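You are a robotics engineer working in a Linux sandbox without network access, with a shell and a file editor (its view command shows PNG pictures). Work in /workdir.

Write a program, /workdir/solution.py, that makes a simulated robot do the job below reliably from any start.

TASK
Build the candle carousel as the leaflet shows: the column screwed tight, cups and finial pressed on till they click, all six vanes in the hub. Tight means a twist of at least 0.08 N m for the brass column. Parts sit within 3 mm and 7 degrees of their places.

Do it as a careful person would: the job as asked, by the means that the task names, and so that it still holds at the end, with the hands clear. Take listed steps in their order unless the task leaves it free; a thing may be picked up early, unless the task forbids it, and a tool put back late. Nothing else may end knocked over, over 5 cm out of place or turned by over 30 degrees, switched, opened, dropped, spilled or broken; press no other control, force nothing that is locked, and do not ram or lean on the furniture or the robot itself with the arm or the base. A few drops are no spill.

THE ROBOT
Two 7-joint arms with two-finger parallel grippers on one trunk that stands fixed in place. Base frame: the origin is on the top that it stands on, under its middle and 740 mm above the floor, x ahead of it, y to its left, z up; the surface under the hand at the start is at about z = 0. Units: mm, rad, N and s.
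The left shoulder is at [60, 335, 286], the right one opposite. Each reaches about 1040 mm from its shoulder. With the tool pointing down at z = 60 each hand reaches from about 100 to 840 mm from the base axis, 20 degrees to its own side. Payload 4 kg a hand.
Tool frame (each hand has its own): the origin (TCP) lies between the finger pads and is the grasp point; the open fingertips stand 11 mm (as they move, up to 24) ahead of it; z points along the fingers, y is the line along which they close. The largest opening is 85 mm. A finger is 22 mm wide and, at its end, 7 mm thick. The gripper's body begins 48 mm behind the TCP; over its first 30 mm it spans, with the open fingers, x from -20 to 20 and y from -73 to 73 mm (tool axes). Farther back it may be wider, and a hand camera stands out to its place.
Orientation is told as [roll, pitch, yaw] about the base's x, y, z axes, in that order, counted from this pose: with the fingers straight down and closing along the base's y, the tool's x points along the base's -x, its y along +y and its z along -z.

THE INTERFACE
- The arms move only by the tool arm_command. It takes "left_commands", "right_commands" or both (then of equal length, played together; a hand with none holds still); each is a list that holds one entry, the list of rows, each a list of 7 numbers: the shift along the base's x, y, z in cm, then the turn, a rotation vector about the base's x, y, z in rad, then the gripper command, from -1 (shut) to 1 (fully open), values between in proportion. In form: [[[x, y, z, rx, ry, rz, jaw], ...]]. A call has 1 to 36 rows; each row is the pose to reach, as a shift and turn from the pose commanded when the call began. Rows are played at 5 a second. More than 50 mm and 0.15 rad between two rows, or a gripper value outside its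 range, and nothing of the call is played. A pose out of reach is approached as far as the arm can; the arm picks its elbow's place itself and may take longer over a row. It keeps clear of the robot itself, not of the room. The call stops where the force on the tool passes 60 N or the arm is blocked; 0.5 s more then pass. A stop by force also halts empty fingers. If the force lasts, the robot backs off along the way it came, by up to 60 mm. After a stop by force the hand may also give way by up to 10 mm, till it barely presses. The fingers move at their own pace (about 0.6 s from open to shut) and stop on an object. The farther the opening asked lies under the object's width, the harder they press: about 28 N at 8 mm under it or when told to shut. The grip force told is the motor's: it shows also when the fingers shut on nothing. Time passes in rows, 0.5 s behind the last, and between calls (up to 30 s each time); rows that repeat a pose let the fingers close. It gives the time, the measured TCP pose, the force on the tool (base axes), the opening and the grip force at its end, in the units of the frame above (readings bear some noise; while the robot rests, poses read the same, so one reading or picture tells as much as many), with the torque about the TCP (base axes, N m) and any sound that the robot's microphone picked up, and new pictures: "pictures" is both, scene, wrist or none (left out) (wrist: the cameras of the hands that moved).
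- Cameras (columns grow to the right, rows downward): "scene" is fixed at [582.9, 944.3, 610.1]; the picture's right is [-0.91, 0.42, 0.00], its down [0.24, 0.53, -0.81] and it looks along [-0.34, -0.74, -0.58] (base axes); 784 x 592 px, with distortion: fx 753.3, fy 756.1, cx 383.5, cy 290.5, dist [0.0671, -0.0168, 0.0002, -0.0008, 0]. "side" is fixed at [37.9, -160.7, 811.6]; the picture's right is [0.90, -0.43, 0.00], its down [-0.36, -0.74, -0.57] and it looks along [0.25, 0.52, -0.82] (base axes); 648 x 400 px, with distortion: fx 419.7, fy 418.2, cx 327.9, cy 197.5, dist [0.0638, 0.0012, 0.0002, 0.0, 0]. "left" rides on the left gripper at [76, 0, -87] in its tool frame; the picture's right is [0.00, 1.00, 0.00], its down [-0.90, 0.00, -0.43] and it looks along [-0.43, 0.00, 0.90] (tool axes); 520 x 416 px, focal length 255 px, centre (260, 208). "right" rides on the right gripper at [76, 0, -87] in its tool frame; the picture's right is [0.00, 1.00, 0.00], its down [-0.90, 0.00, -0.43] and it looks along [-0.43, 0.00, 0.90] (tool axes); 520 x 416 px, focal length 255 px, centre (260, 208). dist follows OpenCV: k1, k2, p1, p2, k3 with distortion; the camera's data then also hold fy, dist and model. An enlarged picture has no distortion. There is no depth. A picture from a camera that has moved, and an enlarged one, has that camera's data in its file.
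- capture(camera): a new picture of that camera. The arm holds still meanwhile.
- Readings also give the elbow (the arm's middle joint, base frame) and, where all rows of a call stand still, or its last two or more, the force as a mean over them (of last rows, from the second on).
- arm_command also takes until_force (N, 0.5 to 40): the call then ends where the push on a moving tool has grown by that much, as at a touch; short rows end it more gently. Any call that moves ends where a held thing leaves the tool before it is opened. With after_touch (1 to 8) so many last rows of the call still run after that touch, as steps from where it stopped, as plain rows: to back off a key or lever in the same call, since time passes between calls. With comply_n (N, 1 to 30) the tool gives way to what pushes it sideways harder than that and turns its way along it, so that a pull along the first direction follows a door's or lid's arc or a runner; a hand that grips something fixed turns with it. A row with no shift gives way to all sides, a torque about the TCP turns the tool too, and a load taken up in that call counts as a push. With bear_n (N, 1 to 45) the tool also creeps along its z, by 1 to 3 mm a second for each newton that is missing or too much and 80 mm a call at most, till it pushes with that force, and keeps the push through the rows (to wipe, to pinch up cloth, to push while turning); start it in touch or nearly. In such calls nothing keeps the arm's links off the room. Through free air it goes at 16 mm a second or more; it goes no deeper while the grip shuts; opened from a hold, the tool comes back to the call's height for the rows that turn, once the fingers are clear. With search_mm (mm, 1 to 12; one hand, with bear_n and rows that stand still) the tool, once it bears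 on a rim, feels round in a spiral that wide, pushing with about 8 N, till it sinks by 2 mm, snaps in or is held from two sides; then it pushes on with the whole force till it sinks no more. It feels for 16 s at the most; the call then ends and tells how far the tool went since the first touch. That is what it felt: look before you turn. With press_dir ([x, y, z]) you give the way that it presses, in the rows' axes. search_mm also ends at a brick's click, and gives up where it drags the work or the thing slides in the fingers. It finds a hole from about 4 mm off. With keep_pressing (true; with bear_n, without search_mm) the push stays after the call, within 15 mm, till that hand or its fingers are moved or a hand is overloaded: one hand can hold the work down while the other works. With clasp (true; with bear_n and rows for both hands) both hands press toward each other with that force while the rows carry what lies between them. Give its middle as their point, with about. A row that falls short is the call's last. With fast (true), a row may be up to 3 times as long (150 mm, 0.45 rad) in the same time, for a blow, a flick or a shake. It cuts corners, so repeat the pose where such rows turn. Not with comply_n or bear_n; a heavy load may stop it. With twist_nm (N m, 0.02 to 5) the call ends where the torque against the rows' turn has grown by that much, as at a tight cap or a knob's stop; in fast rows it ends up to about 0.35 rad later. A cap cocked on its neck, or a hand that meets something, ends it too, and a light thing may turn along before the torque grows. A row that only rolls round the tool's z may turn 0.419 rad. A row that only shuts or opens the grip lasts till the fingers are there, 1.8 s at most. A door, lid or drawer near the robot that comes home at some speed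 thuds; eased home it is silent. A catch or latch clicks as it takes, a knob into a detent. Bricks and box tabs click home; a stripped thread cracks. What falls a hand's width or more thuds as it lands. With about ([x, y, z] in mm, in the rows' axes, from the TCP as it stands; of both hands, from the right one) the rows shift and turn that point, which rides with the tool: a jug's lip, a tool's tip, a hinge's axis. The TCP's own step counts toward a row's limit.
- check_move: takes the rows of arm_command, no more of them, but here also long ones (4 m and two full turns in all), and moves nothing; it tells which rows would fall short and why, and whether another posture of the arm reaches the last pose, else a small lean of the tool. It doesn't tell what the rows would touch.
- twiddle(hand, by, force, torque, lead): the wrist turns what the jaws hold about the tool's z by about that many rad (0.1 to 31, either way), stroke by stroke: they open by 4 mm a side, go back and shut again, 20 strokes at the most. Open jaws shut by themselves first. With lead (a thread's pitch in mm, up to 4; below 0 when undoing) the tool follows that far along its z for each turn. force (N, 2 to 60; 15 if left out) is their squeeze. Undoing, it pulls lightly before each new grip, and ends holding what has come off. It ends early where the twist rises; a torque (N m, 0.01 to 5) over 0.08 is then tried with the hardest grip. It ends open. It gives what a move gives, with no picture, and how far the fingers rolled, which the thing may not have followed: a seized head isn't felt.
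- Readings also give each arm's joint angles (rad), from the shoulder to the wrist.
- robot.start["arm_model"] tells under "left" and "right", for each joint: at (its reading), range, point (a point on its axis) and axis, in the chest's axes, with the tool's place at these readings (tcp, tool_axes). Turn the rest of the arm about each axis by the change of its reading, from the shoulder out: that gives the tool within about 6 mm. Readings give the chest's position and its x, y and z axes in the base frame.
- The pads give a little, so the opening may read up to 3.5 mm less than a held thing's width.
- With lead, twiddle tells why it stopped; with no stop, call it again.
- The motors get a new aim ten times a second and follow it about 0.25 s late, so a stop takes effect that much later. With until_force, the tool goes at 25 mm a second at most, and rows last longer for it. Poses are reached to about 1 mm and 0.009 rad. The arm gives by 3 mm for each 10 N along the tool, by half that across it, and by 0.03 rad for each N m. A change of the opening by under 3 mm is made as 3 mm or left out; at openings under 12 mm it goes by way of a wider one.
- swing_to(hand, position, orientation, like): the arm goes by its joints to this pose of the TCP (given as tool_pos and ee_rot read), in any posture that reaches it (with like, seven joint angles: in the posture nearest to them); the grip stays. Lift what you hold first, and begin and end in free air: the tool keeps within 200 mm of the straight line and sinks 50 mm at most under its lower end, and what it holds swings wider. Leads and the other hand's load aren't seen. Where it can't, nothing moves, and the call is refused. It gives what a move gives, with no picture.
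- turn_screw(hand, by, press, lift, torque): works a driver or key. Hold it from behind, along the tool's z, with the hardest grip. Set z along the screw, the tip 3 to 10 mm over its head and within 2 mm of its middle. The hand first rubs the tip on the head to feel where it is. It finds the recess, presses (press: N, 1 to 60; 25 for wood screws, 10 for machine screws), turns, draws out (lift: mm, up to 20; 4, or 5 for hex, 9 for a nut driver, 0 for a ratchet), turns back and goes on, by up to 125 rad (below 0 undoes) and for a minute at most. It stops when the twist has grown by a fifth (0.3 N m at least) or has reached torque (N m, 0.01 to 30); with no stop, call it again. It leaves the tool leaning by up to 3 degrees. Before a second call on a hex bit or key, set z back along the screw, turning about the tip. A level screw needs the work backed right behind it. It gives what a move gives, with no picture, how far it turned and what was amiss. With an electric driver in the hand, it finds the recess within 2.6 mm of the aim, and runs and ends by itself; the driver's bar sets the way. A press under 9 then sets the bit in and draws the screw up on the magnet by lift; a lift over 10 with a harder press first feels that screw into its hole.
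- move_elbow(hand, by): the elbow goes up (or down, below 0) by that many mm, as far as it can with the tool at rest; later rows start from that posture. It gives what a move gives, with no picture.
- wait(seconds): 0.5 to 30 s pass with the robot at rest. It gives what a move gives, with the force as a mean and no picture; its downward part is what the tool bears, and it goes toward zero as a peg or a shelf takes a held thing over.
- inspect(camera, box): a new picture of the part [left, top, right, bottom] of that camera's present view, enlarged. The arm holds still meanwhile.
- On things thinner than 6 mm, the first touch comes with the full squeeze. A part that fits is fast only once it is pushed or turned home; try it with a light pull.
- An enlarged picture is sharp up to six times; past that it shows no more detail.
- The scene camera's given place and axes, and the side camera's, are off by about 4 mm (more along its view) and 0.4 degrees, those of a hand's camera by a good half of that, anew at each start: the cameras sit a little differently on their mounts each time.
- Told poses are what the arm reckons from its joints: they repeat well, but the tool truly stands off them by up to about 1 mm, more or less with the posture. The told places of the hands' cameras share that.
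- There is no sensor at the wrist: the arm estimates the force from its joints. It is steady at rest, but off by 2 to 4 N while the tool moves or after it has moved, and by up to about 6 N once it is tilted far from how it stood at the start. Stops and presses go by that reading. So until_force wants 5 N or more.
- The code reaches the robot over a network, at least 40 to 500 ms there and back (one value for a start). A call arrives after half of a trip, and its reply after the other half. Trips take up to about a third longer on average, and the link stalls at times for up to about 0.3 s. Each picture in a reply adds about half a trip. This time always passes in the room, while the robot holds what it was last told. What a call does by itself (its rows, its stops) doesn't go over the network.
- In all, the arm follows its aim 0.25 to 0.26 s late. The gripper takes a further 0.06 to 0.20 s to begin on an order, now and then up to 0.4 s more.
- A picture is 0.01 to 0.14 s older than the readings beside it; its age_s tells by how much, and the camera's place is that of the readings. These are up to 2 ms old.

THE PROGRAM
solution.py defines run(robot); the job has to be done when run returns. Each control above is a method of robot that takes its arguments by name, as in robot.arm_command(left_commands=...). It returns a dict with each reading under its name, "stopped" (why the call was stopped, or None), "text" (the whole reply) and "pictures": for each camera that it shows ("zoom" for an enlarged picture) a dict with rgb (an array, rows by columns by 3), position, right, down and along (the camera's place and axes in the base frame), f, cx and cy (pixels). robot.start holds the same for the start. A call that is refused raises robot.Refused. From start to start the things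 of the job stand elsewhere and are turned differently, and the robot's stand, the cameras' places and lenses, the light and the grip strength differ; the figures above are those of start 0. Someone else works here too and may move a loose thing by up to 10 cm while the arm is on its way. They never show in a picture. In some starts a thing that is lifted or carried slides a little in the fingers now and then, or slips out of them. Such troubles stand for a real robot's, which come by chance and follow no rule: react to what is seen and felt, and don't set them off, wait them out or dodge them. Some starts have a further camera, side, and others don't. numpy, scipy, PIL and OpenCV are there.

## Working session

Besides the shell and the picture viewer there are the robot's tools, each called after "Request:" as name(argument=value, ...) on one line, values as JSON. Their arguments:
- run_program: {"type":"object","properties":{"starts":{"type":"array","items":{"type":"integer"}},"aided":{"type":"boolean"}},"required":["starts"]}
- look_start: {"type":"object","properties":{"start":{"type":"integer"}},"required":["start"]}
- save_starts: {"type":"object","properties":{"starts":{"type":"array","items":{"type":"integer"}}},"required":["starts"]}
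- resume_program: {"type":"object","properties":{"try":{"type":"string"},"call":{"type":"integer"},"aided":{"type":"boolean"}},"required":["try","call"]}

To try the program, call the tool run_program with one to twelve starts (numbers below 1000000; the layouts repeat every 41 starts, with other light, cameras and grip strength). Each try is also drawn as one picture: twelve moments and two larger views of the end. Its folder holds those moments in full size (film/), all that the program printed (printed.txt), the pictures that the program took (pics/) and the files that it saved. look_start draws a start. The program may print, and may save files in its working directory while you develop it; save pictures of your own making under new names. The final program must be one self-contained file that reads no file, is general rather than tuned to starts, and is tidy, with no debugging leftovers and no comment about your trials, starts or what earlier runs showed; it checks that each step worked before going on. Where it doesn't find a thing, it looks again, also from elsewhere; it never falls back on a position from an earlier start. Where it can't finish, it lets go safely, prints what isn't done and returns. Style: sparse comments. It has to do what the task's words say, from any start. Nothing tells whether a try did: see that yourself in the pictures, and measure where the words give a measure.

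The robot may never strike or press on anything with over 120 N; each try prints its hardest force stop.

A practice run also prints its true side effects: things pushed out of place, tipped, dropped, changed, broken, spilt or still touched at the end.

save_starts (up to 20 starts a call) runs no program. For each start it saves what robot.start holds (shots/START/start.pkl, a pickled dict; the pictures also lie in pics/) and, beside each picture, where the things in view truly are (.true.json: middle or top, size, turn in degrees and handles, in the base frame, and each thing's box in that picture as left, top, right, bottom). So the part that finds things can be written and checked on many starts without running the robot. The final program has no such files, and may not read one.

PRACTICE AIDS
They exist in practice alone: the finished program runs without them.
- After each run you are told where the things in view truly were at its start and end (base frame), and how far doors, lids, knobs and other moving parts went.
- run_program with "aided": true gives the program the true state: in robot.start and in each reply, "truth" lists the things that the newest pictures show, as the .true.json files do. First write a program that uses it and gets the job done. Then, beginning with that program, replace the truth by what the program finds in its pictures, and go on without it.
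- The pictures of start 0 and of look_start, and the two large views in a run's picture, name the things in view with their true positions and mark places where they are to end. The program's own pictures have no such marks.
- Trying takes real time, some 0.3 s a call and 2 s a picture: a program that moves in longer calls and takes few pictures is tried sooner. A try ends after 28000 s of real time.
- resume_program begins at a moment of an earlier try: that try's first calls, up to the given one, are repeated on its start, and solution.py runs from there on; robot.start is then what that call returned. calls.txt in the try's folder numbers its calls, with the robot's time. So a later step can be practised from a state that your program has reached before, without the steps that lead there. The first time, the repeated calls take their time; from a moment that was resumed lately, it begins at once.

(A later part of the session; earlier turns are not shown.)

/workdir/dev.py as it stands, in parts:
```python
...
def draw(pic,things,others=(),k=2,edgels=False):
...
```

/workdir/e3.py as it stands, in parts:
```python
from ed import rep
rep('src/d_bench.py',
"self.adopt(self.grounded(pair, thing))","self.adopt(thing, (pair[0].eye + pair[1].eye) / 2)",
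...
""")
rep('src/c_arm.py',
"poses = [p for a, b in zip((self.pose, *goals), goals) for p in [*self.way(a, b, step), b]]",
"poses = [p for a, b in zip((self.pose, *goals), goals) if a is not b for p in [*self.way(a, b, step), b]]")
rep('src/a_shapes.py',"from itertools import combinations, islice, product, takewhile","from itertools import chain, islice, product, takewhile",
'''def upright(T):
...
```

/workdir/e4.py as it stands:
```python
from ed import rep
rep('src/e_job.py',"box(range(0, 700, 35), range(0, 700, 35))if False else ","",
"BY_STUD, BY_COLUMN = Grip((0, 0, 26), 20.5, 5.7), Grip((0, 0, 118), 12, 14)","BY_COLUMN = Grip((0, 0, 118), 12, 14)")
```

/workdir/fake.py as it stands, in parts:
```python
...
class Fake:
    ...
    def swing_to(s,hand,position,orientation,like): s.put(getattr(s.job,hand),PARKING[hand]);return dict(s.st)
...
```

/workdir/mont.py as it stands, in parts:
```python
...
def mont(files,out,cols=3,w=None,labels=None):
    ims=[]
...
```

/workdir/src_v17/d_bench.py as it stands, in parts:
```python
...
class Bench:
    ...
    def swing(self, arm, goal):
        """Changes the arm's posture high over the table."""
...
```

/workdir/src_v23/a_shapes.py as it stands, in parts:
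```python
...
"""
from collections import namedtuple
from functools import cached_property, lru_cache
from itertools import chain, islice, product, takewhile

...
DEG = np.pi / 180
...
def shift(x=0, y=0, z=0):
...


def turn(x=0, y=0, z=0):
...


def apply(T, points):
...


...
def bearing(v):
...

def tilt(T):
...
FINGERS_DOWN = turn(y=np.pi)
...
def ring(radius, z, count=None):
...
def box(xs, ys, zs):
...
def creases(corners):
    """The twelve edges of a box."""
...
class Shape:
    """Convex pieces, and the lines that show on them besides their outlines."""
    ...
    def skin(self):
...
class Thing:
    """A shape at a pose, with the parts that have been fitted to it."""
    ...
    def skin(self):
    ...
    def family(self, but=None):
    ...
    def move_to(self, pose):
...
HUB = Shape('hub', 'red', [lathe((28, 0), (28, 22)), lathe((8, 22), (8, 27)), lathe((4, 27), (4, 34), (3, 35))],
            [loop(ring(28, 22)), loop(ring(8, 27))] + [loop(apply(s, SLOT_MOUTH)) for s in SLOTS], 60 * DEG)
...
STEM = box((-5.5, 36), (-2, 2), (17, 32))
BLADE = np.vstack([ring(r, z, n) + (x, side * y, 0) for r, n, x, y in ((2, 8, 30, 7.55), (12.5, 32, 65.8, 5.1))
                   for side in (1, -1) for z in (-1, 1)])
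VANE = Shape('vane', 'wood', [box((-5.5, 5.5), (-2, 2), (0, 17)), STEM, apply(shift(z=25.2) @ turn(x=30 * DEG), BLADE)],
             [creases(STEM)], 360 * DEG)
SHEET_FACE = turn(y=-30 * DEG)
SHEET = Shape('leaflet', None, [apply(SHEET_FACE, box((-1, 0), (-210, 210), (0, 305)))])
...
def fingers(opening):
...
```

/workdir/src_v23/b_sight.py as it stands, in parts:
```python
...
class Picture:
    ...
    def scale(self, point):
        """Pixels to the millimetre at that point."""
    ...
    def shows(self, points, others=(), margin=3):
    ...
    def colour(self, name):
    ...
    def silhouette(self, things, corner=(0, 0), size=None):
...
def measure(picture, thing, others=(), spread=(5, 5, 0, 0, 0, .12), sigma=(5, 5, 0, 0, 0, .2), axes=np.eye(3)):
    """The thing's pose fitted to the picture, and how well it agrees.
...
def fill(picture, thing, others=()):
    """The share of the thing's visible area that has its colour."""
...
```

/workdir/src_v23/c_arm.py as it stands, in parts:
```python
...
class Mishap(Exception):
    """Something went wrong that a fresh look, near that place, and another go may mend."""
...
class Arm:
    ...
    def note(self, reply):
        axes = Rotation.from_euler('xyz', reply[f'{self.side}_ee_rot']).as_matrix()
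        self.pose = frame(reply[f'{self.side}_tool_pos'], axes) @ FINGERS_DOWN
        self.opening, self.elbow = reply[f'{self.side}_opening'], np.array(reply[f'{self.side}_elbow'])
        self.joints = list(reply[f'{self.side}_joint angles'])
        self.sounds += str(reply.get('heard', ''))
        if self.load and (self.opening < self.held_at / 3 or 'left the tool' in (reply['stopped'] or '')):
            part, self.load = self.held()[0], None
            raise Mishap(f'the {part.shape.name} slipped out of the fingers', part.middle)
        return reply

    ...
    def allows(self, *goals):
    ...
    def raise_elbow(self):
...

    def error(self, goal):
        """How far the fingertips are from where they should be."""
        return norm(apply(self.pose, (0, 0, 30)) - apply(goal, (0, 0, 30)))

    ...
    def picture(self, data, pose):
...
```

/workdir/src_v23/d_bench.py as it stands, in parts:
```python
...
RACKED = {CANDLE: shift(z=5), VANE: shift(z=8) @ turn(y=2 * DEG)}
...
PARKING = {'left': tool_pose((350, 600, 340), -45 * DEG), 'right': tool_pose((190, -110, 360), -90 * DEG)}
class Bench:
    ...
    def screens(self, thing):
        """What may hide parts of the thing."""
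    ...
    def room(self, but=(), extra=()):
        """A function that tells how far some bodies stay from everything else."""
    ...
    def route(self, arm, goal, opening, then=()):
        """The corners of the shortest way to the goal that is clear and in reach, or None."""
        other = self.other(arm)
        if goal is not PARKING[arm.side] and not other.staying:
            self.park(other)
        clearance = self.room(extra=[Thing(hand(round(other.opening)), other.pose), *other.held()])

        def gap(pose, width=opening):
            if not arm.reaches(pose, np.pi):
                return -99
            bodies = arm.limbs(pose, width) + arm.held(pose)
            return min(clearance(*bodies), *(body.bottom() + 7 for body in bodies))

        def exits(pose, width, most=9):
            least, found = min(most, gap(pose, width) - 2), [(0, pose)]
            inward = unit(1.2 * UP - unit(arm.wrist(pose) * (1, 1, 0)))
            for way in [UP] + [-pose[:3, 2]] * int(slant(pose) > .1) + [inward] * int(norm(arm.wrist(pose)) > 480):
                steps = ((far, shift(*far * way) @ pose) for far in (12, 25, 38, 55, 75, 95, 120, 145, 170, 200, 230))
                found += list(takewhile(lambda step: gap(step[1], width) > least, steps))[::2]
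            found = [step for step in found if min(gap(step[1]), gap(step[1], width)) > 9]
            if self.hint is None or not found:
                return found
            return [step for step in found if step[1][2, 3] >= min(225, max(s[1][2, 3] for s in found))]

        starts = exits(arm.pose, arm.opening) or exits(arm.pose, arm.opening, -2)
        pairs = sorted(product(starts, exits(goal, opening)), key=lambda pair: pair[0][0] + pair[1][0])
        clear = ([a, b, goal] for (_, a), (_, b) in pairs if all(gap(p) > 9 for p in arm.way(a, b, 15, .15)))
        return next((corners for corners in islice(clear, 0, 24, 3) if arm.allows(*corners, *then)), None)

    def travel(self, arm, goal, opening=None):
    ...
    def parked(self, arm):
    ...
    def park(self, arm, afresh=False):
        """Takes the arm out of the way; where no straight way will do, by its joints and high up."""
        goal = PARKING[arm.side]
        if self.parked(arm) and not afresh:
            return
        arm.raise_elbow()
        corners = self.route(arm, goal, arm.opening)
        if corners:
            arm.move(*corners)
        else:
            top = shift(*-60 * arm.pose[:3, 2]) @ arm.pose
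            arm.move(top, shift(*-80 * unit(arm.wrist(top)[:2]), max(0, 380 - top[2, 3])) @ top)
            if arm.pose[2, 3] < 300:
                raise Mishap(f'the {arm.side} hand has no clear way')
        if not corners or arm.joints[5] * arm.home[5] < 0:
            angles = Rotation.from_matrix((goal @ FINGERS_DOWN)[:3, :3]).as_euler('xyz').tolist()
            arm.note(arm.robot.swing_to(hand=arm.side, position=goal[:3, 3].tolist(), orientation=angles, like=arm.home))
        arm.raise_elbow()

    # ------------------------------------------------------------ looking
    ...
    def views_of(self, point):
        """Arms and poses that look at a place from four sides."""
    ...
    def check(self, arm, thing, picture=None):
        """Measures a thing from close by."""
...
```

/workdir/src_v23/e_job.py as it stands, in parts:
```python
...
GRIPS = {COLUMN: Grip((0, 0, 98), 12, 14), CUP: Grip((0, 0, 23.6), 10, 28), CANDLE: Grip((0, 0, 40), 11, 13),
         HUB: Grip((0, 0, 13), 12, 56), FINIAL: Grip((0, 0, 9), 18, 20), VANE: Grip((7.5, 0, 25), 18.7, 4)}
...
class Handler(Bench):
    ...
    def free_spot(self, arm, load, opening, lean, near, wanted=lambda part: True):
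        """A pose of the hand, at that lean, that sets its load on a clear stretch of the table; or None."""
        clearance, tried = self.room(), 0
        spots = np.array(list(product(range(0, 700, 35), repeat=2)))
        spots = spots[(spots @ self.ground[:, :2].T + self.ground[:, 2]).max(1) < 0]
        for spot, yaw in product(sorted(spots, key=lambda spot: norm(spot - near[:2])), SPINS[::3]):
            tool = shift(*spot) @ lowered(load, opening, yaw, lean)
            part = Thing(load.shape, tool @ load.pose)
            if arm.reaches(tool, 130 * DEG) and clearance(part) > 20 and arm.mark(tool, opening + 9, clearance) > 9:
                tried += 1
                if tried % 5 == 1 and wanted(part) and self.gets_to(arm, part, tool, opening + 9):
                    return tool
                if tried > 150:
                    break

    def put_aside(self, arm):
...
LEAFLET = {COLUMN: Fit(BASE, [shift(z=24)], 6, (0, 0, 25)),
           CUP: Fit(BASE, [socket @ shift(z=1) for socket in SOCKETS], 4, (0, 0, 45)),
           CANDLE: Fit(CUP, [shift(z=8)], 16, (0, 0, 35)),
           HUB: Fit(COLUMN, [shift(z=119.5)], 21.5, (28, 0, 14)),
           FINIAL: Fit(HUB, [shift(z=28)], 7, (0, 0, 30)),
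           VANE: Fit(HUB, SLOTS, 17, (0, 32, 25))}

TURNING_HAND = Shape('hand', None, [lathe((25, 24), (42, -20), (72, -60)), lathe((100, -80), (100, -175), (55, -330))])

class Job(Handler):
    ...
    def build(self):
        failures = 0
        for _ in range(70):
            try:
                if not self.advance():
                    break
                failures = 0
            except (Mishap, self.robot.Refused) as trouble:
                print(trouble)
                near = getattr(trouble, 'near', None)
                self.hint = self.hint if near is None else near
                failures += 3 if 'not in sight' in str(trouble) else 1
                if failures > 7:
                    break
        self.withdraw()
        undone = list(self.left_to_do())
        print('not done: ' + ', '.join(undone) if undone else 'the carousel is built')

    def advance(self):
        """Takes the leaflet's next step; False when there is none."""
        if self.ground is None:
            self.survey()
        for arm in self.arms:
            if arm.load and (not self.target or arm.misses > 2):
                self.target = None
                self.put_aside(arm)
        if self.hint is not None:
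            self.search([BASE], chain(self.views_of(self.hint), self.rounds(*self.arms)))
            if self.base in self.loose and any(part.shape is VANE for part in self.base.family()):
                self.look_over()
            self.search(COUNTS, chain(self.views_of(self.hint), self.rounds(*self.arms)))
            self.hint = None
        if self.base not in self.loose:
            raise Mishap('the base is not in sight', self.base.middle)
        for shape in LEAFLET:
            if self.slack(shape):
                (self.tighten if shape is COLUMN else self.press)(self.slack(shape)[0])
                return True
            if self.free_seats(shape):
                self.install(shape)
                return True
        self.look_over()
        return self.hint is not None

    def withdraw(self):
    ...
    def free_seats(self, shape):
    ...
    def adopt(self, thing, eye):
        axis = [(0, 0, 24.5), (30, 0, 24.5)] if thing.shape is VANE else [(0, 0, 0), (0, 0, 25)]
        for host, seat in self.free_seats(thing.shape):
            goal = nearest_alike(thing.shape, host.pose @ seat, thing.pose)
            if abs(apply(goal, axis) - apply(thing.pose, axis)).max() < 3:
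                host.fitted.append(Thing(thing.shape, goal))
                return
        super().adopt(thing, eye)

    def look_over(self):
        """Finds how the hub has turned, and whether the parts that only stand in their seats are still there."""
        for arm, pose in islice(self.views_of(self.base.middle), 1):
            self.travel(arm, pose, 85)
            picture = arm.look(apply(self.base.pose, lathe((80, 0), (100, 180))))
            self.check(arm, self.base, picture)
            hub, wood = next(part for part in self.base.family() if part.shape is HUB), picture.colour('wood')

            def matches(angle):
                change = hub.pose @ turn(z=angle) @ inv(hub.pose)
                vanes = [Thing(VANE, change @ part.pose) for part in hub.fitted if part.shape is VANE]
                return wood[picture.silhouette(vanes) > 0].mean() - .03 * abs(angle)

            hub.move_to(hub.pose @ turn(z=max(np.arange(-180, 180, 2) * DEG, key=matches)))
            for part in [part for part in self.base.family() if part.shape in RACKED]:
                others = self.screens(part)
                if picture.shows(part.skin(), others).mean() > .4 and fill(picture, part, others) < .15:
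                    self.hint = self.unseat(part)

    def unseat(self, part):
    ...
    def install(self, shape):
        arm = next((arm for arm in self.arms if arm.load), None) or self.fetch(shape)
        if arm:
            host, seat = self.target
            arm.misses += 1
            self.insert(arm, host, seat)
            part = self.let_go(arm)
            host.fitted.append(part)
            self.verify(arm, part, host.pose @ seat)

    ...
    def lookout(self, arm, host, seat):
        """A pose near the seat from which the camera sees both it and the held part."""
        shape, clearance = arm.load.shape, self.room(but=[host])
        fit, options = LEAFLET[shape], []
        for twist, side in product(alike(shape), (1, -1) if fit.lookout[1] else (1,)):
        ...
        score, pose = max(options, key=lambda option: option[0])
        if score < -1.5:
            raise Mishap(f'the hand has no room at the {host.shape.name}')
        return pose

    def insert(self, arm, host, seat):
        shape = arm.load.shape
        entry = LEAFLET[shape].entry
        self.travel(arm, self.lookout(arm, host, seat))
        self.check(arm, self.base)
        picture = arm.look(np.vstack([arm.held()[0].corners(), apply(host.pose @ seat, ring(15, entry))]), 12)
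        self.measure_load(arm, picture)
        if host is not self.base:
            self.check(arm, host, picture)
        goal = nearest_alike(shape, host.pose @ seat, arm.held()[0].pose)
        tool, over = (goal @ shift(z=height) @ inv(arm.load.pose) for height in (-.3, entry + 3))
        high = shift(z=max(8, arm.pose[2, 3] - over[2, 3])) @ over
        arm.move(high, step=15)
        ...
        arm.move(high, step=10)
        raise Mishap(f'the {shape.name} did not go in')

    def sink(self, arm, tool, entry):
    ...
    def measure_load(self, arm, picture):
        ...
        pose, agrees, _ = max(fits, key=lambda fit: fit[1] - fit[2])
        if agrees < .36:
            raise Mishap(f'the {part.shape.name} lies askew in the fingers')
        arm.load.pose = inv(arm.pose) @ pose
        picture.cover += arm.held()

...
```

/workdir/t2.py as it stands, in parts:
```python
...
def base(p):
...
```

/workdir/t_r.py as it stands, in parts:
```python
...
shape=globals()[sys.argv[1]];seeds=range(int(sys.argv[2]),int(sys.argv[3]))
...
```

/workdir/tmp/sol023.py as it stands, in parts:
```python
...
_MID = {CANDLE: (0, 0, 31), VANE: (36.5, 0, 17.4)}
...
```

```bash
cd /workdir; cat > t_l2.py <<'E'
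exec(open('/workdir/replay.py').read())
C=pickle.load(open('tmp/loads.pkl','rb'))
def mk(c):
    p=Picture.__new__(Picture);rgb,p.eye,p.axes,p.focal,p.centre=c['pic'];p.rgb=rgb.astype(np.float32);p.extent=np.array(rgb.shape[1::-1]);p.cover=[Thing(fingers(round(c['op'])),c['pose'])]
    return p,Thing(VANE,c['pose']@c['load'])
def err(c,pose): return apply(pose,_MID[VANE])-c['truth']['centre']
def old(p,part,axes):
    fits = [(*measure(p, part, (), (1, 1, 0, 0, 0, 0), (.5, .5, .5, .01, .01, .02), axes), 0)]
    for x, z, odds in (1, 0, .07), (0, 1, .07), (1, 1, .14):
        spread, sigma = (11 * x, 0, 14 * z, 0, .35, 0), (.5 + 2.5 * x, .5, .5 + 2.5 * z, .01, .2, .02)
        fits.append((*measure(p, part, (), spread, sigma, axes), odds))
    return fits
if __name__=='__main__':
  for i,c in enumerate(C):
    p,part=mk(c);axes=c['pose'][:3,:3];f=old(p,part,axes);b=max(f,key=lambda f:f[1]-f[2])
    pads=c['pose']@shift(z=19);g=[]
    for a in (-.75,-.5,-.25,.25,.5,.75):
        t=Thing(VANE,pads@turn(y=a)@inv(pads)@part.pose)
        g.append((*measure(p,t,(),(5,0,5,0,.12,0),(2,.5,2,.01,.15,.02),axes),a))
    h=max(g,key=lambda f:f[1])
    print(i,c['run'][-2:],c['n'],' '.join(f'{x[1]:.2f}' for x in f),err(c,b[0]),'|',f'{h[1]:.2f}',h[2],err(c,h[0]),c['truth']['tilt'],flush=True)
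E
time timeout 550 python t_l2.py
```

```text
0 52 413 0.56 0.55 0.55 0.54 [ 0.9 -0.4 -0.3] | 0.63 -0.75 [-2.4  0.8 21.3] 0
1 52 443 0.66 0.66 0.68 0.68 [-0.2 -0.  -1. ] | 0.68 0.25 [-0.5  0.2 -0.1] 1
2 52 476 0.60 0.63 0.63 0.63 [-0.1 -0.  -0.4] | 0.63 0.25 [ 0.3  0.2 -0.3] 3
3 52 504 0.54 0.54 0.56 0.56 [-0.3 -0.4 -0.2] | 0.53 -0.25 [-0.7 -0.7  6.7] 1
4 52 534 0.67 0.56 0.56 0.58 [-0.1  0.5 -0.9] | 0.54 -0.25 [ 0.  -1.  -2.8] 2
5 52 558 0.57 0.57 0.57 0.58 [-0.4 -0.7 -0.5] | 0.53 0.25 [ -0.6   3.1 -10.5] 1
6 53 421 0.58 0.58 0.58 0.59 [ 0.9 -0.4 -1.2] | 0.61 -0.5 [ 4.8 -2.2 11.9] 0
7 53 455 0.70 0.70 0.71 0.70 [ 0.1 -0.2 -1.2] | 0.68 0.25 [-0.2 -0.1 -0.5] 2
8 53 488 0.60 0.63 0.63 0.63 [-0.4 -0.4 -1. ] | 0.64 0.25 [ 0.   0.1 -0.8] 3
9 53 518 0.59 0.59 0.58 0.59 [-0.8 -0.8 -0. ] | 0.55 -0.25 [-1.6 -1.5  7.2] 1
10 53 553 0.65 0.66 0.66 0.66 [ 0.6  0.1 -0.4] | 0.65 0.25 [0.6 0.7 0.1] 2
11 53 582 0.54 0.55 0.55 0.55 [-0.7 -1.2  0.3] | 0.52 -0.25 [-0.8 -0.7  4.3] 1
12 59 422 0.49 0.48 0.47 0.46 [ 0.2 -0.1 -1.1] | 0.54 -0.5 [-0.2  2.  12.4] 1
13 59 451 0.66 0.67 0.68 0.68 [ 0.   0.7 -0.6] | 0.43 -0.75 [  2.3 -16.3 -13.2] 1
14 59 479 0.48 0.50 0.49 0.50 [ 1.1  0.2 -0.7] | 0.52 -0.75 [-4.1  1.9 17.2] 3
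15 59 508 0.55 0.51 0.51 0.50 [-0.4  0.7 -0.3] | 0.46 -0.75 [ 5.7 -1.  23.4] 1
16 59 536 0.58 0.61 0.62 0.62 [0.  0.  0.2] | 0.61 0.25 [0.6 0.4 0.1] 1
17 59 566 0.52 0.51 0.52 0.51 [-0.4 -0.3 -0.1] | 0.51 -0.75 [ 2.   0.9 19.9] 0
18 61 423 0.52 0.51 0.51 0.52 [-0.6 -1.3 -0.1] | 0.58 -0.75 [-0.7  3.5 20.8] 1
19 61 436 0.53 0.53 0.51 0.50 [-0.5 -0.7 -1.1] | 0.60 -0.75 [-0.7  1.  21.8] 1
20 61 466 0.62 0.65 0.69 0.69 [-0.6  0.5  1.6] | 0.52 -0.25 [-0.6 -0.8 -5.2] 4
21 61 495 0.58 0.58 0.58 0.58 [-0.7  0.1 -0.6] | 0.55 -0.25 [-1.1  0.5 -0.9] 1
22 61 523 0.45 0.45 0.45 0.46 [-1.   1.3 -0.1] | 0.52 -0.75 [ 5.4 -1.2 17.9] 0
23 61 550 0.52 0.60 0.69 0.70 [ 0.4  0.3 -0.6] | 0.71 -0.25 [ 0.3  0.1 -0.8] 3
24 61 582 0.52 0.54 0.54 0.53 [-2.6 -0.7 -0.3] | 0.60 -0.75 [-0.6  1.4 21.2] 2
25 66 443 0.50 0.27 0.27 0.27 [-0.5  1.2 25.2] | 0.48 -0.75 [-1.2 -1.4 47.9] 28
26 66 456 0.39 0.45 0.44 0.44 [ 1.1  0.2 25.2] | 0.55 -0.75 [ 0.7  1.6 48.3] 27
27 66 497 0.38 0.43 0.44 0.49 [ 0.7 -0.1 25.6] | 0.56 -0.5 [ 0.3 -1.6 43.2] 28
28 66 550 0.45 0.38 0.38 0.38 [ 0.8 -0.5 -1. ] | 0.57 -0.75 [-1.5  7.2 15.6] 3
29 66 580 0.64 0.62 0.64 0.64 [0.9 0.2 0.5] | 0.47 0.25 [0.7 0.9 1.7] 3
30 66 613 0.39 0.40 0.39 0.40 [ 0.6 -0.9 -1.3] | 0.57 -0.75 [-7.   2.8 15. ] 1
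31 66 643 0.52 0.53 0.53 0.53 [ 0.4 -0.3 -0.5] | 0.45 -0.25 [ 2.5 -1.2 -2.8] 2
32 66 706 0.45 0.40 0.41 0.40 [ 0.7 -0.6  0.6] | 0.59 -0.75 [ 1.1 -1.  17.8] 2
33 66 713 0.33 0.38 0.34 0.36 [ 0.9 -0.3  0.5] | 0.53 -0.75 [ 0.1 -2.4 21.8] 1
34 66 717 0.40 0.42 0.28 0.36 [ 0.9  0.5 -0. ] | 0.55 -0.5 [ 2.9  3.3 13.3] 1
35 71 470 0.52 0.53 0.53 0.54 [-0.3  0.2 -0.6] | 0.63 -0.5 [ 0. -0. 14.] 0
36 71 499 0.65 0.64 0.65 0.65 [-1.1  1.   0.9] | 0.64 0.25 [-1.4  1.1  1.6] 2
37 71 527 0.60 0.59 0.57 0.57 [-0.7  1.3 -0.4] | 0.57 0.25 [-0.2  1.6 -0. ] 1
38 71 558 0.57 0.57 0.58 0.59 [-1.4  0.4 -0.5] | 0.58 -0.75 [ 0.6  2.2 20.7] 1
39 71 588 0.67 0.66 0.69 0.69 [-0.5  1.2  0.5] | 0.59 -0.25 [-0.5 -0.5 -0.4] 1
40 71 620 0.53 0.56 0.53 0.55 [-1.3 -0.5  0.1] | 0.62 -0.75 [-1.4  3.  21.9] 0
41 74 412 0.56 0.57 0.57 0.55 [ 1.1 -1.1 -1.2] | 0.55 0.25 [ 0.7 -1.  -7.5] 0
42 74 441 0.49 0.44 0.42 0.42 [-0.5  1.4  0.1] | 0.49 -0.75 [ 3.6 -0.6 21.6] 4
43 74 467 0.64 0.66 0.66 0.67 [ 0.8 -0.1  0.9] | 0.66 0.25 [1.3 0.3 1.3] 2
44 74 497 0.50 0.52 0.53 0.54 [ 0.5 -0.1 -0.7] | 0.54 -0.75 [ 1.1 -0.2 18.4] 2
45 74 526 0.61 0.61 0.63 0.64 [0.6 0.6 0.4] | 0.47 -0.25 [ 1.1 -3.9 -4. ] 3
46 74 555 0.36 0.41 0.33 0.33 [0.4 0.1 1.3] | 0.50 -0.25 [0.2 3.  7.4] 3
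47 74 559 0.48 0.38 0.38 0.39 [-0.  -1.5  2.1] | 0.58 -0.75 [ 0.9  1.4 23.3] 3
48 75 409 0.49 0.51 0.49 0.50 [-0.  -0.4 -0.3] | 0.63 -0.75 [ 0.8 -0.8 19.6] 2
49 75 436 0.64 0.62 0.62 0.62 [-0.5  0.  -1. ] | 0.55 0.25 [ 0.6 -0.1  0.6] 2
50 75 466 0.62 0.63 0.66 0.64 [-0.4 -0.3 -1.2] | 0.51 0.25 [0.4 0.8 0.6] 3
51 75 500 0.57 0.57 0.56 0.59 [ 0.6 -0.1 -0.1] | 0.54 -0.25 [0.6 0.1 5.9] 1
52 75 528 0.50 0.56 0.61 0.60 [-0.2  0.6 -0.7] | 0.54 -0.25 [ 0.1 -0.1 -2.2] 3
53 75 556 0.55 0.55 0.54 0.55 [ 0.1  0.6 -0.9] | 0.50 0.25 [-0.5  4.6 -9.1] 1
54 77 410 0.45 0.48 0.47 0.49 [-0.  -0.3 -0.6] | 0.49 0.25 [ -1.6   0.8 -12.2] 0
55 77 442 0.53 0.54 0.56 0.56 [-0.4  0.3  2.6] | 0.53 0.25 [ 1.  -0.1 -5.5] 2
56 77 471 0.59 0.63 0.63 0.62 [-0.6 -0.  -0.5] | 0.65 0.25 [-0.2  0.4 -0.3] 1
57 77 560 0.50 0.52 0.52 0.52 [-0.9  0.1 -0.2] | 0.58 -0.75 [ 0.3  1.5 21.2] 1
58 77 587 0.53 0.54 0.51 0.53 [ 0.1 -0.4 -0.3] | 0.50 -0.25 [0.3 0.5 3. ] 1
59 77 597 0.51 0.50 0.51 0.51 [ 0.2 -0.7 -1.3] | 0.49 0.25 [-0.3  2.6 -9.7] 3
60 77 646 0.54 0.57 0.58 0.58 [-0.5 -0.6 -0.4] | 0.50 -0.25 [-0.4 -2.  -1.6] 1
61 80 418 0.44 0.40 0.41 0.41 [ 1.6  0.5 -0.8] | 0.45 -0.75 [-3.1  2.2 18.5] 1
62 80 448 0.48 0.41 0.41 0.42 [-2.2  0.9 -0.1] | 0.46 -0.75 [ 1.9  0.  25.3] 2
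63 80 480 0.61 0.58 0.54 0.55 [-0.8  0.6 -0.8] | 0.55 0.25 [0.1 1.5 0.7] 1
64 80 511 0.40 0.46 0.46 0.46 [-1.3 -0.  -1.4] | 0.49 -0.75 [ 1.2  0.7 17.9] 1
65 80 524 0.44 0.45 0.44 0.45 [-0.4 -0.8  0.1] | 0.50 -0.75 [ 5.7  3.2 18.2] 2
66 80 553 0.62 0.62 0.67 0.67 [-1.   0.4 -0.6] | 0.65 -0.25 [-0.8  0.  -1.8] 2
67 80 580 0.42 0.41 0.41 0.42 [-0.7 -0.  -0.1] | 0.64 -0.25 [-0.8  0.7  6.1] 2
68 80 594 0.42 0.39 0.41 0.40 [-0.9  1.1 -0.1] | 0.59 -0.75 [-1.   8.4 15.7] 2
real	1m29.941s
user	1m27.950s
sys	0m0.238s
```

```bash
cd /workdir; cat > /tmp/v.py <<'E'
__name__='x'
exec(open('/workdir/t_l2.py').read())
ims=[]
for i in (26,28,29,30,46,67):
    p,part=mk(C[i]);ims.append(draw(p,[part],(),1))
mont(ims,'tmp/a.png',3,520)
E
python /tmp/v.py
```

```text
(no output)
```

View /workdir/tmp/a.png

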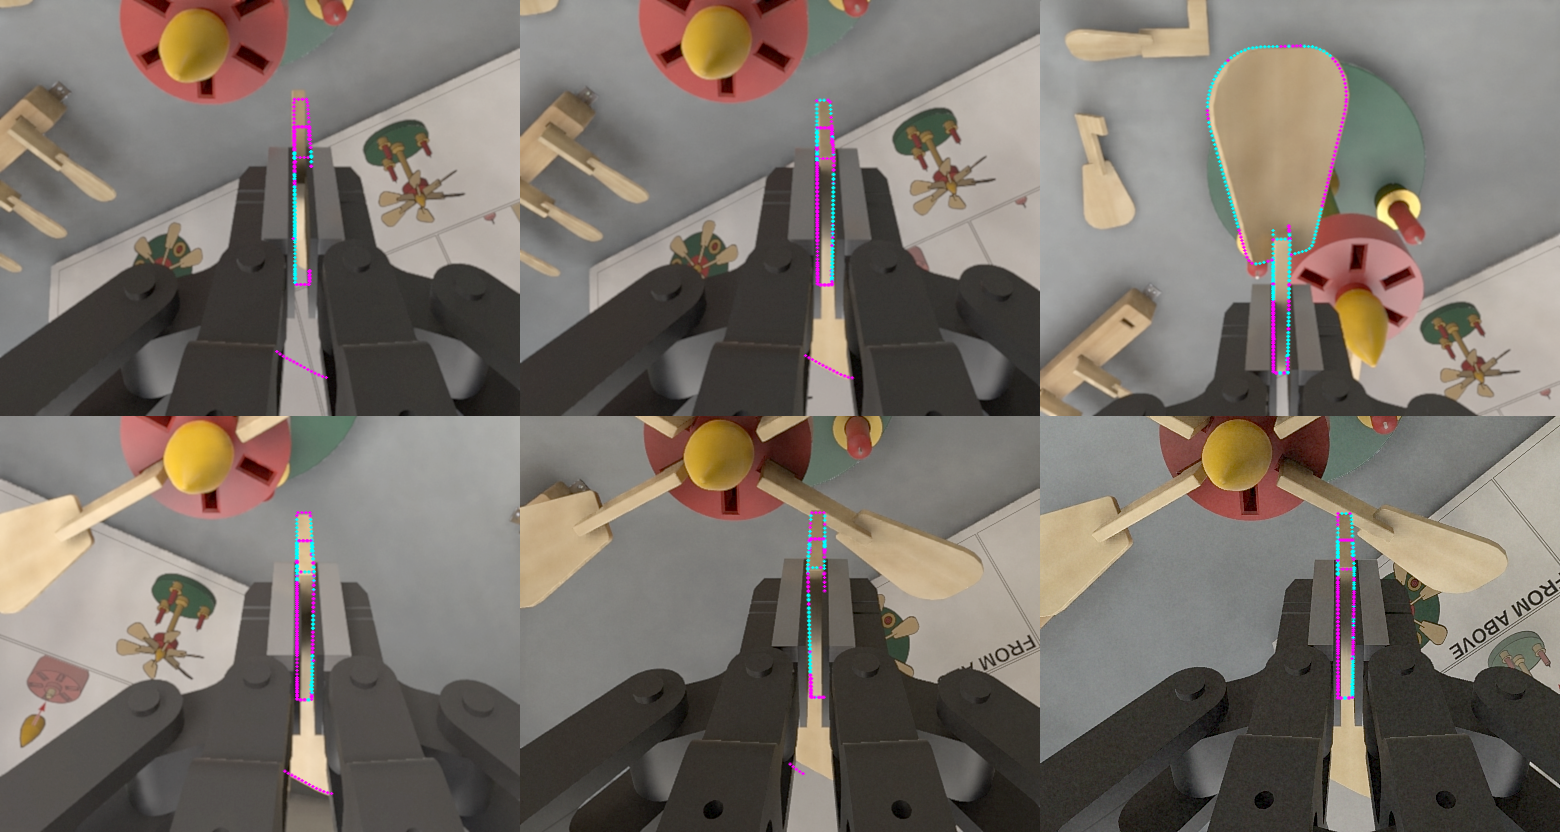

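```bash
cd /workdir; cat > /tmp/v.py <<'E'
__name__='x'
exec(open('/workdir/t_l2.py').read())
o=[]
for i,c in enumerate(C):
    p,part=mk(c);axes=c['pose'][:3,:3]
    pose,q=measure(p, part, (), (1, 1, 0, 0, 0, 0), (.5, .5, .5, .01, .01, .02), axes)
    t=Thing(VANE,pose);bl=Thing(Shape('b','wood',[VANE.pieces[2]]),pose)
    area = p.silhouette([bl]) > p.silhouette(p.cover)
    o.append(f"{i}:{q:.2f}/{fill(p,t):.2f}/{fill(p,bl):.2f}/{area.sum()/p.scale(t.middle)**2:.0f}")
print('  '.join(o))
E
python /tmp/v.py
```

```text
0:0.56/0.92/0.91/258  1:0.66/0.99/1.00/1654  2:0.60/0.98/0.99/1642  3:0.54/0.84/0.91/313  4:0.67/0.99/1.00/1657  5:0.57/0.92/0.90/311  6:0.58/0.87/0.84/249  7:0.70/0.99/0.99/1650  8:0.60/0.98/1.00/1639  9:0.59/0.83/0.91/298  10:0.65/1.00/1.00/1641  11:0.54/0.92/0.88/302  12:0.49/0.89/0.92/339  13:0.66/0.99/0.99/1684  14:0.48/0.90/0.88/332  15:0.55/0.88/0.89/320  16:0.58/0.98/1.00/1678  17:0.52/0.83/0.88/328  18:0.52/0.85/0.89/322  19:0.53/0.85/0.88/329  20:0.62/0.98/0.98/1673  21:0.58/0.99/1.00/1679  22:0.45/0.91/0.90/315  23:0.52/0.95/0.97/1676  24:0.52/0.84/0.90/322  25:0.50/0.38/0.10/325  26:0.39/0.36/0.09/328  27:0.38/0.34/0.07/330  28:0.45/0.81/0.84/323  29:0.64/0.99/0.99/1659  30:0.39/0.85/0.84/326  31:0.52/0.99/1.00/1657  32:0.45/0.82/0.91/308  33:0.33/0.79/0.92/307  34:0.40/0.84/0.94/303  35:0.52/0.87/0.86/256  36:0.65/0.99/1.00/1694  37:0.60/0.98/1.00/1688  38:0.57/0.86/0.92/303  39:0.67/0.99/1.00/1689  40:0.53/0.92/0.91/299  41:0.56/0.91/0.89/230  42:0.49/0.92/0.90/279  43:0.64/0.98/1.00/1671  44:0.50/0.83/0.90/280  45:0.61/0.98/0.98/1682  46:0.36/0.92/0.88/289  47:0.48/0.91/0.87/290  48:0.49/0.90/0.90/300  49:0.64/0.98/0.99/1660  50:0.62/0.97/0.99/1656  51:0.57/0.82/0.88/327  52:0.50/0.96/0.96/1668  53:0.55/0.85/0.84/330  54:0.45/0.84/0.87/287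  55:0.53/0.80/0.74/315  56:0.59/0.98/1.00/1651  57:0.50/0.83/0.89/320  58:0.53/0.75/0.76/324  59:0.51/0.76/0.75/327  60:0.54/0.99/1.00/1700  61:0.44/0.84/0.84/212  62:0.48/0.87/0.86/260  63:0.61/0.97/0.99/1641  64:0.40/0.81/0.89/259  65:0.44/0.82/0.89/260  66:0.62/0.99/1.00/1646  67:0.42/0.88/0.85/265  68:0.42/0.88/0.85/261
```

```bash
cd /workdir; cat > /tmp/v.py <<'E'
__name__='x'
exec(open('/workdir/t_l2.py').read())
ims=[]
for i in (25,26,27):
    c=C[i];p,part=mk(c);axes=c['pose'][:3,:3]
    if i==25: L=c['load']
    part=Thing(VANE,c['pose']@L)
    piv=part.pose@shift(*GRIPS[VANE].contact)
    for a in (.2,.3,.4,.5,.6,.7,.85):
        t=Thing(VANE,piv@turn(y=a)@inv(piv)@part.pose)
        pose,q=measure(p,t,(),(4,0,4,0,.05,0),(2,.5,2,.01,.1,.02),axes);t2=Thing(VANE,pose)
        print(i,a,f'{q:.2f} {fill(p,t2):.2f}',err(c,t.pose),err(c,pose),f'{tilt(pose)/DEG:.0f}',c['truth']['tilt'])
        if a==.5: ims.append(draw(p,[t2],(),1))
mont(ims,'tmp/a.png',3,520)
E
python /tmp/v.py
```

```text
25 0.2 0.28 0.51 [-1.7  2.7 19.6] [-1.  -0.7 18.2] 13 28
25 0.3 0.21 0.61 [-1.9  4.1 17. ] [-1.2  0.  15.7] 18 28
25 0.4 0.22 0.70 [-2.   5.9 14.6] [-2.2  9.6 13.5] 23 28
25 0.5 0.20 0.78 [-2.2  7.8 12.3] [-2.4 11.2 12.9] 30 28
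25 0.6 0.15 0.76 [-2.4 10.  10.3] [-2.6 13.3 13.9] 34 28
25 0.7 0.14 0.71 [-2.6 12.4  8.4] [-2.8 16.2 11.5] 40 28
25 0.85 0.11 0.67 [-3.  16.2  6.2] [-3.2 20.1  9.7] 47 28
26 0.2 0.30 0.59 [-0.2  2.5 19.6] [-0.4  4.6 14.9] 7 27
26 0.3 0.32 0.65 [-0.3  3.9 17. ] [-0.4  5.6 12.2] 12 27
26 0.4 0.30 0.72 [-0.4  5.6 14.6] [-0.4  5.8  9.8] 20 27
26 0.5 0.30 0.77 [-0.6  7.6 12.3] [-0.6  8.5  7.5] 25 27
26 0.6 0.28 0.82 [-0.8  9.7 10.2] [-0.3  6.5  5.5] 31 27
26 0.7 0.26 0.84 [-1.  12.   8.3] [-0.3  7.2  4.4] 37 27
26 0.85 0.27 0.61 [-1.3 15.9  6. ] [-1.7 19.7  1.7] 47 27
27 0.2 0.31 0.58 [-0.5  2.2 20. ] [-0.5  3.9 15.7] 8 28
27 0.3 0.29 0.67 [-0.5  3.6 17.4] [-0.4  3.9 13. ] 15 28
27 0.4 0.30 0.71 [-0.6  5.3 14.9] [-0.4  5.4 10.2] 19 28
27 0.5 0.30 0.74 [-0.7  7.2 12.6] [-0.5  6.7  8.1] 23 28
27 0.6 0.26 0.84 [-0.9  9.3 10.5] [-0.4  6.1  6.3] 30 28
27 0.7 0.26 0.77 [-1.  11.6  8.6] [-0.6 10.3  3.8] 36 28
27 0.85 0.23 0.63 [-1.3 15.5  6.2] [-1.4 18.1  1.4] 45 28
```

```bash
cd /workdir; tail -3 runs/023_start78/calls.txt | cut -c1-200; awk 'NR%250==0' runs/023_start78/calls.txt | cut -c1-80; ls -l --time-style=full-iso runs/023_start78/pics | awk '{print $6,$7,$9}' | awk 'NR%40==0' | head -20; wc -l runs/023_start52/calls.txt
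```

```text
2236 13254.4 s check_move
2237 13275.5 s check_move
2238 13305.9 s check_move
250 514.8 s check_move
500 906.6 s check_move
750 2398.2 s check_move
1000 4431.6 s check_move
1250 5937.5 s check_move
1500 8049.4 s move_elbow
1750 10009.7 s arm_command
2000 12274.8 s arm_command
1970-01-01 00:00:00.000000000 033_zoom.json
1970-01-01 00:00:00.000000000 1073_zoom.json
1970-01-01 00:00:00.000000000 1168_zoom.json
1970-01-01 00:00:00.000000000 1294_zoom.json
1970-01-01 00:00:00.000000000 1392_zoom.json
1970-01-01 00:00:00.000000000 1483_zoom.json
1970-01-01 00:00:00.000000000 1603_zoom.json
1970-01-01 00:00:00.000000000 1694_zoom.json
1970-01-01 00:00:00.000000000 1819_zoom.json
1970-01-01 00:00:00.000000000 1951_zoom.json
1970-01-01 00:00:00.000000000 2070_zoom.json
1970-01-01 00:00:00.000000000 2160_zoom.json
1970-01-01 00:00:00.000000000 2270_zoom.json
1970-01-01 00:00:00.000000000 274_zoom.json
1970-01-01 00:00:00.000000000 430_zoom.json
1970-01-01 00:00:00.000000000 579_zoom.json
1970-01-01 00:00:00.000000000 705_zoom.json
1970-01-01 00:00:00.000000000 834_left.json
1970-01-01 00:00:00.000000000 930_zoom.json
573 runs/023_start52/calls.txt
```

```bash
cd /workdir; cat > /tmp/e.py <<'E'
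import sys;sys.path.insert(0,'/workdir');from ed import rep
rep('src/a_shapes.py','from collections import namedtuple\n','from collections import namedtuple\nfrom contextlib import suppress\n')
rep('src/c_arm.py',"        self.joints = list(reply[f'{self.side}_joint angles'])\n","        self.joints, self.clock = list(reply[f'{self.side}_joint angles']), reply['clock']\n")
rep('src/d_bench.py',
"""        starts = exits(arm.pose, arm.opening) or exits(arm.pose, arm.opening, -2)
""","""        if gap(goal) < -2:
            return None
        starts = exits(arm.pose, arm.opening) or exits(arm.pose, arm.opening, -2)
""",
"""        return next((corners for corners in islice(clear, 0, 24, 3) if arm.allows(*corners, *then)), None)
""","""        picks = islice(clear, 0, 99 if goal is PARKING[arm.side] else 24, 3)
        return next((corners for corners in picks if arm.allows(*corners, *then)), None)
""",
"""            if arm.pose[2, 3] < 300:
                raise Mishap(f'the {arm.side} hand has no clear way')
        if not corners or arm.joints[5] * arm.home[5] < 0:
            angles = Rotation.from_matrix((goal @ FINGERS_DOWN)[:3, :3]).as_euler('xyz').tolist()
            arm.note(arm.robot.swing_to(hand=arm.side, position=goal[:3, 3].tolist(), orientation=angles, like=arm.home))
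        arm.raise_elbow()
""","""        if arm.pose[2, 3] > 300 and (not corners or abs(np.subtract(arm.joints, arm.home)).max() > 1):
            arm.swing(goal)
        if not self.parked(arm):
            raise Mishap(f'the {arm.side} hand has no clear way')
        arm.raise_elbow()
""")
rep('src/c_arm.py',
"""    def error(self, goal):
""","""    def swing(self, goal):
        \"\"\"Goes to the goal by the joints, into the usual posture.\"\"\"
        angles = Rotation.from_matrix((goal @ FINGERS_DOWN)[:3, :3]).as_euler('xyz').tolist()
        with suppress(self.robot.Refused):
            self.note(self.robot.swing_to(hand=self.side, position=goal[:3, 3].tolist(), orientation=angles,
                                          like=self.home))

    def error(self, goal):
""")
rep('src/e_job.py',
"""        spots = spots[(spots @ self.ground[:, :2].T + self.ground[:, 2]).max(1) < 0]
""","""        spots = spots[((spots @ self.ground[:, :2].T + self.ground[:, 2]).max(1) < 0)
                      & (norm(spots - self.left.shoulder[:2], axis=1) > 170)]
""",
"""        failures = 0
        for _ in range(70):
            try:
                if not self.advance():
                    break
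                failures = 0
            except (Mishap, self.robot.Refused) as trouble:
                print(trouble)
                near = getattr(trouble, 'near', None)
                self.hint = self.hint if near is None else near
                failures += 3 if 'not in sight' in str(trouble) else 1
                if failures > 7:
                    break
        self.withdraw()
""","""        best = setbacks = 0
        while setbacks < PATIENCE and max(arm.clock for arm in self.arms) < TIME_LIMIT:
            try:
                if not self.advance():
                    break
            except (Mishap, self.robot.Refused) as trouble:
                print(trouble)
                near = getattr(trouble, 'near', None)
                self.hint = self.hint if near is None else near
                setbacks += 4 * ('not in sight' in str(trouble))
            progress = len(self.base.family()) + len(self.fast)
            best, setbacks = (progress, 0) if progress > best else (best, setbacks + 1)
        self.withdraw()
""",
"""TURNING_HAND = Shape(""","""PATIENCE, TIME_LIMIT = 18, 2400

TURNING_HAND = Shape(""",
"""                self.target = None
                self.put_aside(arm)
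        if self.hint""","""                self.target = None
                self.put_aside(arm)
            # Close to its own axis the arm may wind itself up to the end of its first joint.
            if not arm.load and abs(arm.joints[0] - arm.home[0]) > 1.7:
                self.park(arm, afresh=True)
        if self.hint""",
"""            if abs(apply(goal, axis) - apply(thing.pose, axis)).max() < 3:
""","""            if (abs(apply(goal, axis) - apply(thing.pose, axis)) < (4, 4, 7)).all():
""",
"""        \"\"\"Finds how the hub has turned, and whether the parts that only stand in their seats are still there.\"\"\"
        for arm, pose in islice(self.views_of(self.base.middle), 1):
""","""        \"\"\"Finds how the hub has turned, and whether its vanes are still there.\"\"\"
        hub, absent = next(part for part in self.base.family() if part.shape is HUB), []
        for arm, pose in islice(self.views_of(self.base.middle), 2):
""",
"""            hub, wood = next(part for part in self.base.family() if part.shape is HUB), picture.colour('wood')

            def matches(angle):
                change = hub.pose @ turn(z=angle) @ inv(hub.pose)
                vanes = [Thing(VANE, change @ part.pose) for part in hub.fitted if part.shape is VANE]
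                return wood[picture.silhouette(vanes) > 0].mean() - .03 * abs(angle)

            hub.move_to(hub.pose @ turn(z=max(np.arange(-180, 180, 2) * DEG, key=matches)))
            for part in [part for part in self.base.family() if part.shape in RACKED]:
                others = self.screens(part)
                if picture.shows(part.skin(), others).mean() > .4 and fill(picture, part, others) < .15:
                    self.hint = self.unseat(part)
""","""            vanes, wood = [part for part in hub.fitted if part.shape is VANE], picture.colour('wood')

            def matches(angle):
                change = hub.pose @ turn(z=angle) @ inv(hub.pose)
                turned = [Thing(VANE, change @ vane.pose) for vane in vanes]
                return wood[picture.silhouette(turned) > 0].mean() - .03 * abs(angle)

            hub.move_to(hub.pose @ turn(z=max(np.arange(-180, 180, 2) * DEG, key=matches)))
            before, absent = absent, [vane for vane in vanes if fill(picture, vane, self.screens(vane)) < .2]
            for vane in set(before) & set(absent):
                self.hint = self.unseat(vane)
            if not absent:
                break
""",
"""        if arm:
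            host, seat = self.target
            arm.misses += 1
""","""        if arm:
            seats = [self.target, *self.free_seats(shape)]
            host, seat = next((pair for pair in seats if self.lookout(arm, *pair) is not None), self.target)
            arm.misses += 1
""",
"""        \"\"\"A pose near the seat from which the camera sees both it and the held part.\"\"\"
""","""        \"\"\"A pose near the seat from which the camera sees both it and the held part; None if there is no room.\"\"\"
""",
"""        if score < -1.5:
            raise Mishap(f'the hand has no room at the {host.shape.name}')
        return pose
""","""        return pose if score > -1.5 else None
""",
"""        shape = arm.load.shape
        entry = LEAFLET[shape].entry
        self.travel(arm, self.lookout(arm, host, seat))
        self.check(arm, self.base)
""","""        shape, lookout = arm.load.shape, self.lookout(arm, host, seat)
        if lookout is None:
            raise Mishap(f'the hand has no room at the {host.shape.name}')
        self.travel(arm, lookout)
        self.check(arm, self.base)
        entry, before = LEAFLET[shape].entry, host.pose
""",
"""            self.check(arm, host, picture)
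        goal =""","""            self.check(arm, host, picture)
        if shape is VANE and host.fitted[1:] and abs(bearing((inv(before) @ host.pose)[:3, 0])) > 8 * DEG:
            raise Mishap('the hub has turned', host.middle)
        goal =""",
"""        raise Mishap(f'the {shape.name} did not go in')
""","""        raise Mishap(f'the {shape.name} did not go in', host.middle if arm.misses > 1 else None)
""",
"""        if agrees < .36:
            raise Mishap(f'the {part.shape.name} lies askew in the fingers')
""","""        sagged = part.shape is VANE and fill(picture, Thing(BLADE, pose)) < .55 * fill(picture, Thing(VANE, pose))
        if sagged:
            arm.load.pose, arm.misses = arm.load.pose @ shift(z=-10) @ turn(y=.5), 3
        if sagged or agrees < (.28 if part.shape is VANE else .36):
            raise Mishap(f'the {part.shape.name} lies askew in the fingers')
""")
rep('src/a_shapes.py',
"""BLADE = np.vstack([ring(r, z, n) + (x, side * y, 0) for r, n, x, y in ((2, 8, 30, 7.55), (12.5, 32, 65.8, 5.1))
                   for side in (1, -1) for z in (-1, 1)])
VANE = Shape('vane', 'wood', [box((-5.5, 5.5), (-2, 2), (0, 17)), STEM, apply(shift(z=25.2) @ turn(x=30 * DEG), BLADE)],
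             [creases(STEM)], 360 * DEG)
""","""PADDLE = np.vstack([ring(r, z, n) + (x, side * y, 0) for r, n, x, y in ((2, 8, 30, 7.55), (12.5, 32, 65.8, 5.1))
                    for side in (1, -1) for z in (-1, 1)])
BLADE = Shape('blade', 'wood', [apply(shift(z=25.2) @ turn(x=30 * DEG), PADDLE)])
VANE = Shape('vane', 'wood', [box((-5.5, 5.5), (-2, 2), (0, 17)), STEM, *BLADE.pieces], [creases(STEM)], 360 * DEG)
""")
E
python /tmp/e.py; cat t_f.py; cat t_r.py | head -40
```

```text
exec(open('/workdir/fake.py').read())
for n in map(int,sys.argv[1:]):
    F,job=begin(n);t=time.time();o=io.StringIO()
    with contextlib.redirect_stdout(o): job.build()
    P=[l.split() for l in _LOG if 'PICK' in l]
    print(n,o.getvalue().strip()[-80:],' '.join(p[3][0]+p[4][:2]+p[-3] for p in P),job.base.pose[:2,3].round(),f'{time.time()-t:.0f}s',*[l for l in _LOG if any(w in l for w in ('ROUTE','MISHAP','RELAY','swing'))],flush=True)
"""relay planning on random lying parts"""
exec(open('/workdir/fake.py').read())
shape=globals()[sys.argv[1]];seeds=range(int(sys.argv[2]),int(sys.argv[3]))
for seed in seeds:
    rnd=np.random.default_rng(seed);F,job=begin([0,1,2,3,5,7][seed%6])
    with contextlib.redirect_stdout(io.StringIO()):
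        job.survey()
        if shape is not COLUMN: job.base.move_to(shift(322,254)@turn(z=15*DEG))
        for sh in LEAFLET:
            if sh is shape: break
            while job.free_seats(sh):
                h,seat=job.free_seats(sh)[0];t=[t for t in job.loose if t.shape is sh][0];job.loose.remove(t);t.pose=h.pose@seat@shift(z=-4*(sh is COLUMN));h.fitted.append(t);job.fast.append(t)
        L=[t for t in job.loose if t.shape is shape];src=L[rnd.integers(len(L))]
        for t in L:
            if t is src or shape is not VANE or rnd.random()<.9: job.loose.remove(t)
        keep=[t for t in job.loose if t.shape is shape];job.fixtures+=keep;job.loose=[t for t in job.loose if t not in keep];job.missing=lambda s:1*(s is shape and bool(F.world))
        R=rests(shape);k=rnd.integers(len(R));cl=job.room()
        while True:
            xy=src.middle[:2]+rnd.random()**2*(job.base.middle[:2]-src.middle[:2])+rnd.normal(0,25,2);t=lay(shape,R[k],xy,rnd.random()*7)
            if cl(t)>1 and all(o.gap(t.skin())>1 for o in job.things()): break
        job.loose.append(t);_LOG.clear();t0=time.time();res='loop';gap=cl(t)
        try:
            for i in range(5):
                if job.hint is not None: job.search([shape],job.views_of(job.hint));job.hint=None
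                try: arm=job.fetch(shape)
                except Mishap as e:
                    if 'pass' not in str(e): raise
                    job.put_aside([a for a in job.arms if a.load][0]);continue
                if arm: job.lookout(arm,*job.target);res='ok';break
        except Mishap as e: res=str(e)
    print(seed,'rest',k,xy.round(),f'gap {gap:.0f}',res,f'{time.time()-t0:.0f}s',' | '.join(' '.join(w[2:4]+w[-6:]).replace('tilt ','t').replace('lean ','l').replace('yaw ','y').replace('drop ','d') for w in (l.split() for l in _LOG if 'PICK' in l or 'PUT' in l)),*[l.split('MEET')[1][5:45] for l in _LOG if 'MEET' in l],flush=True)
```

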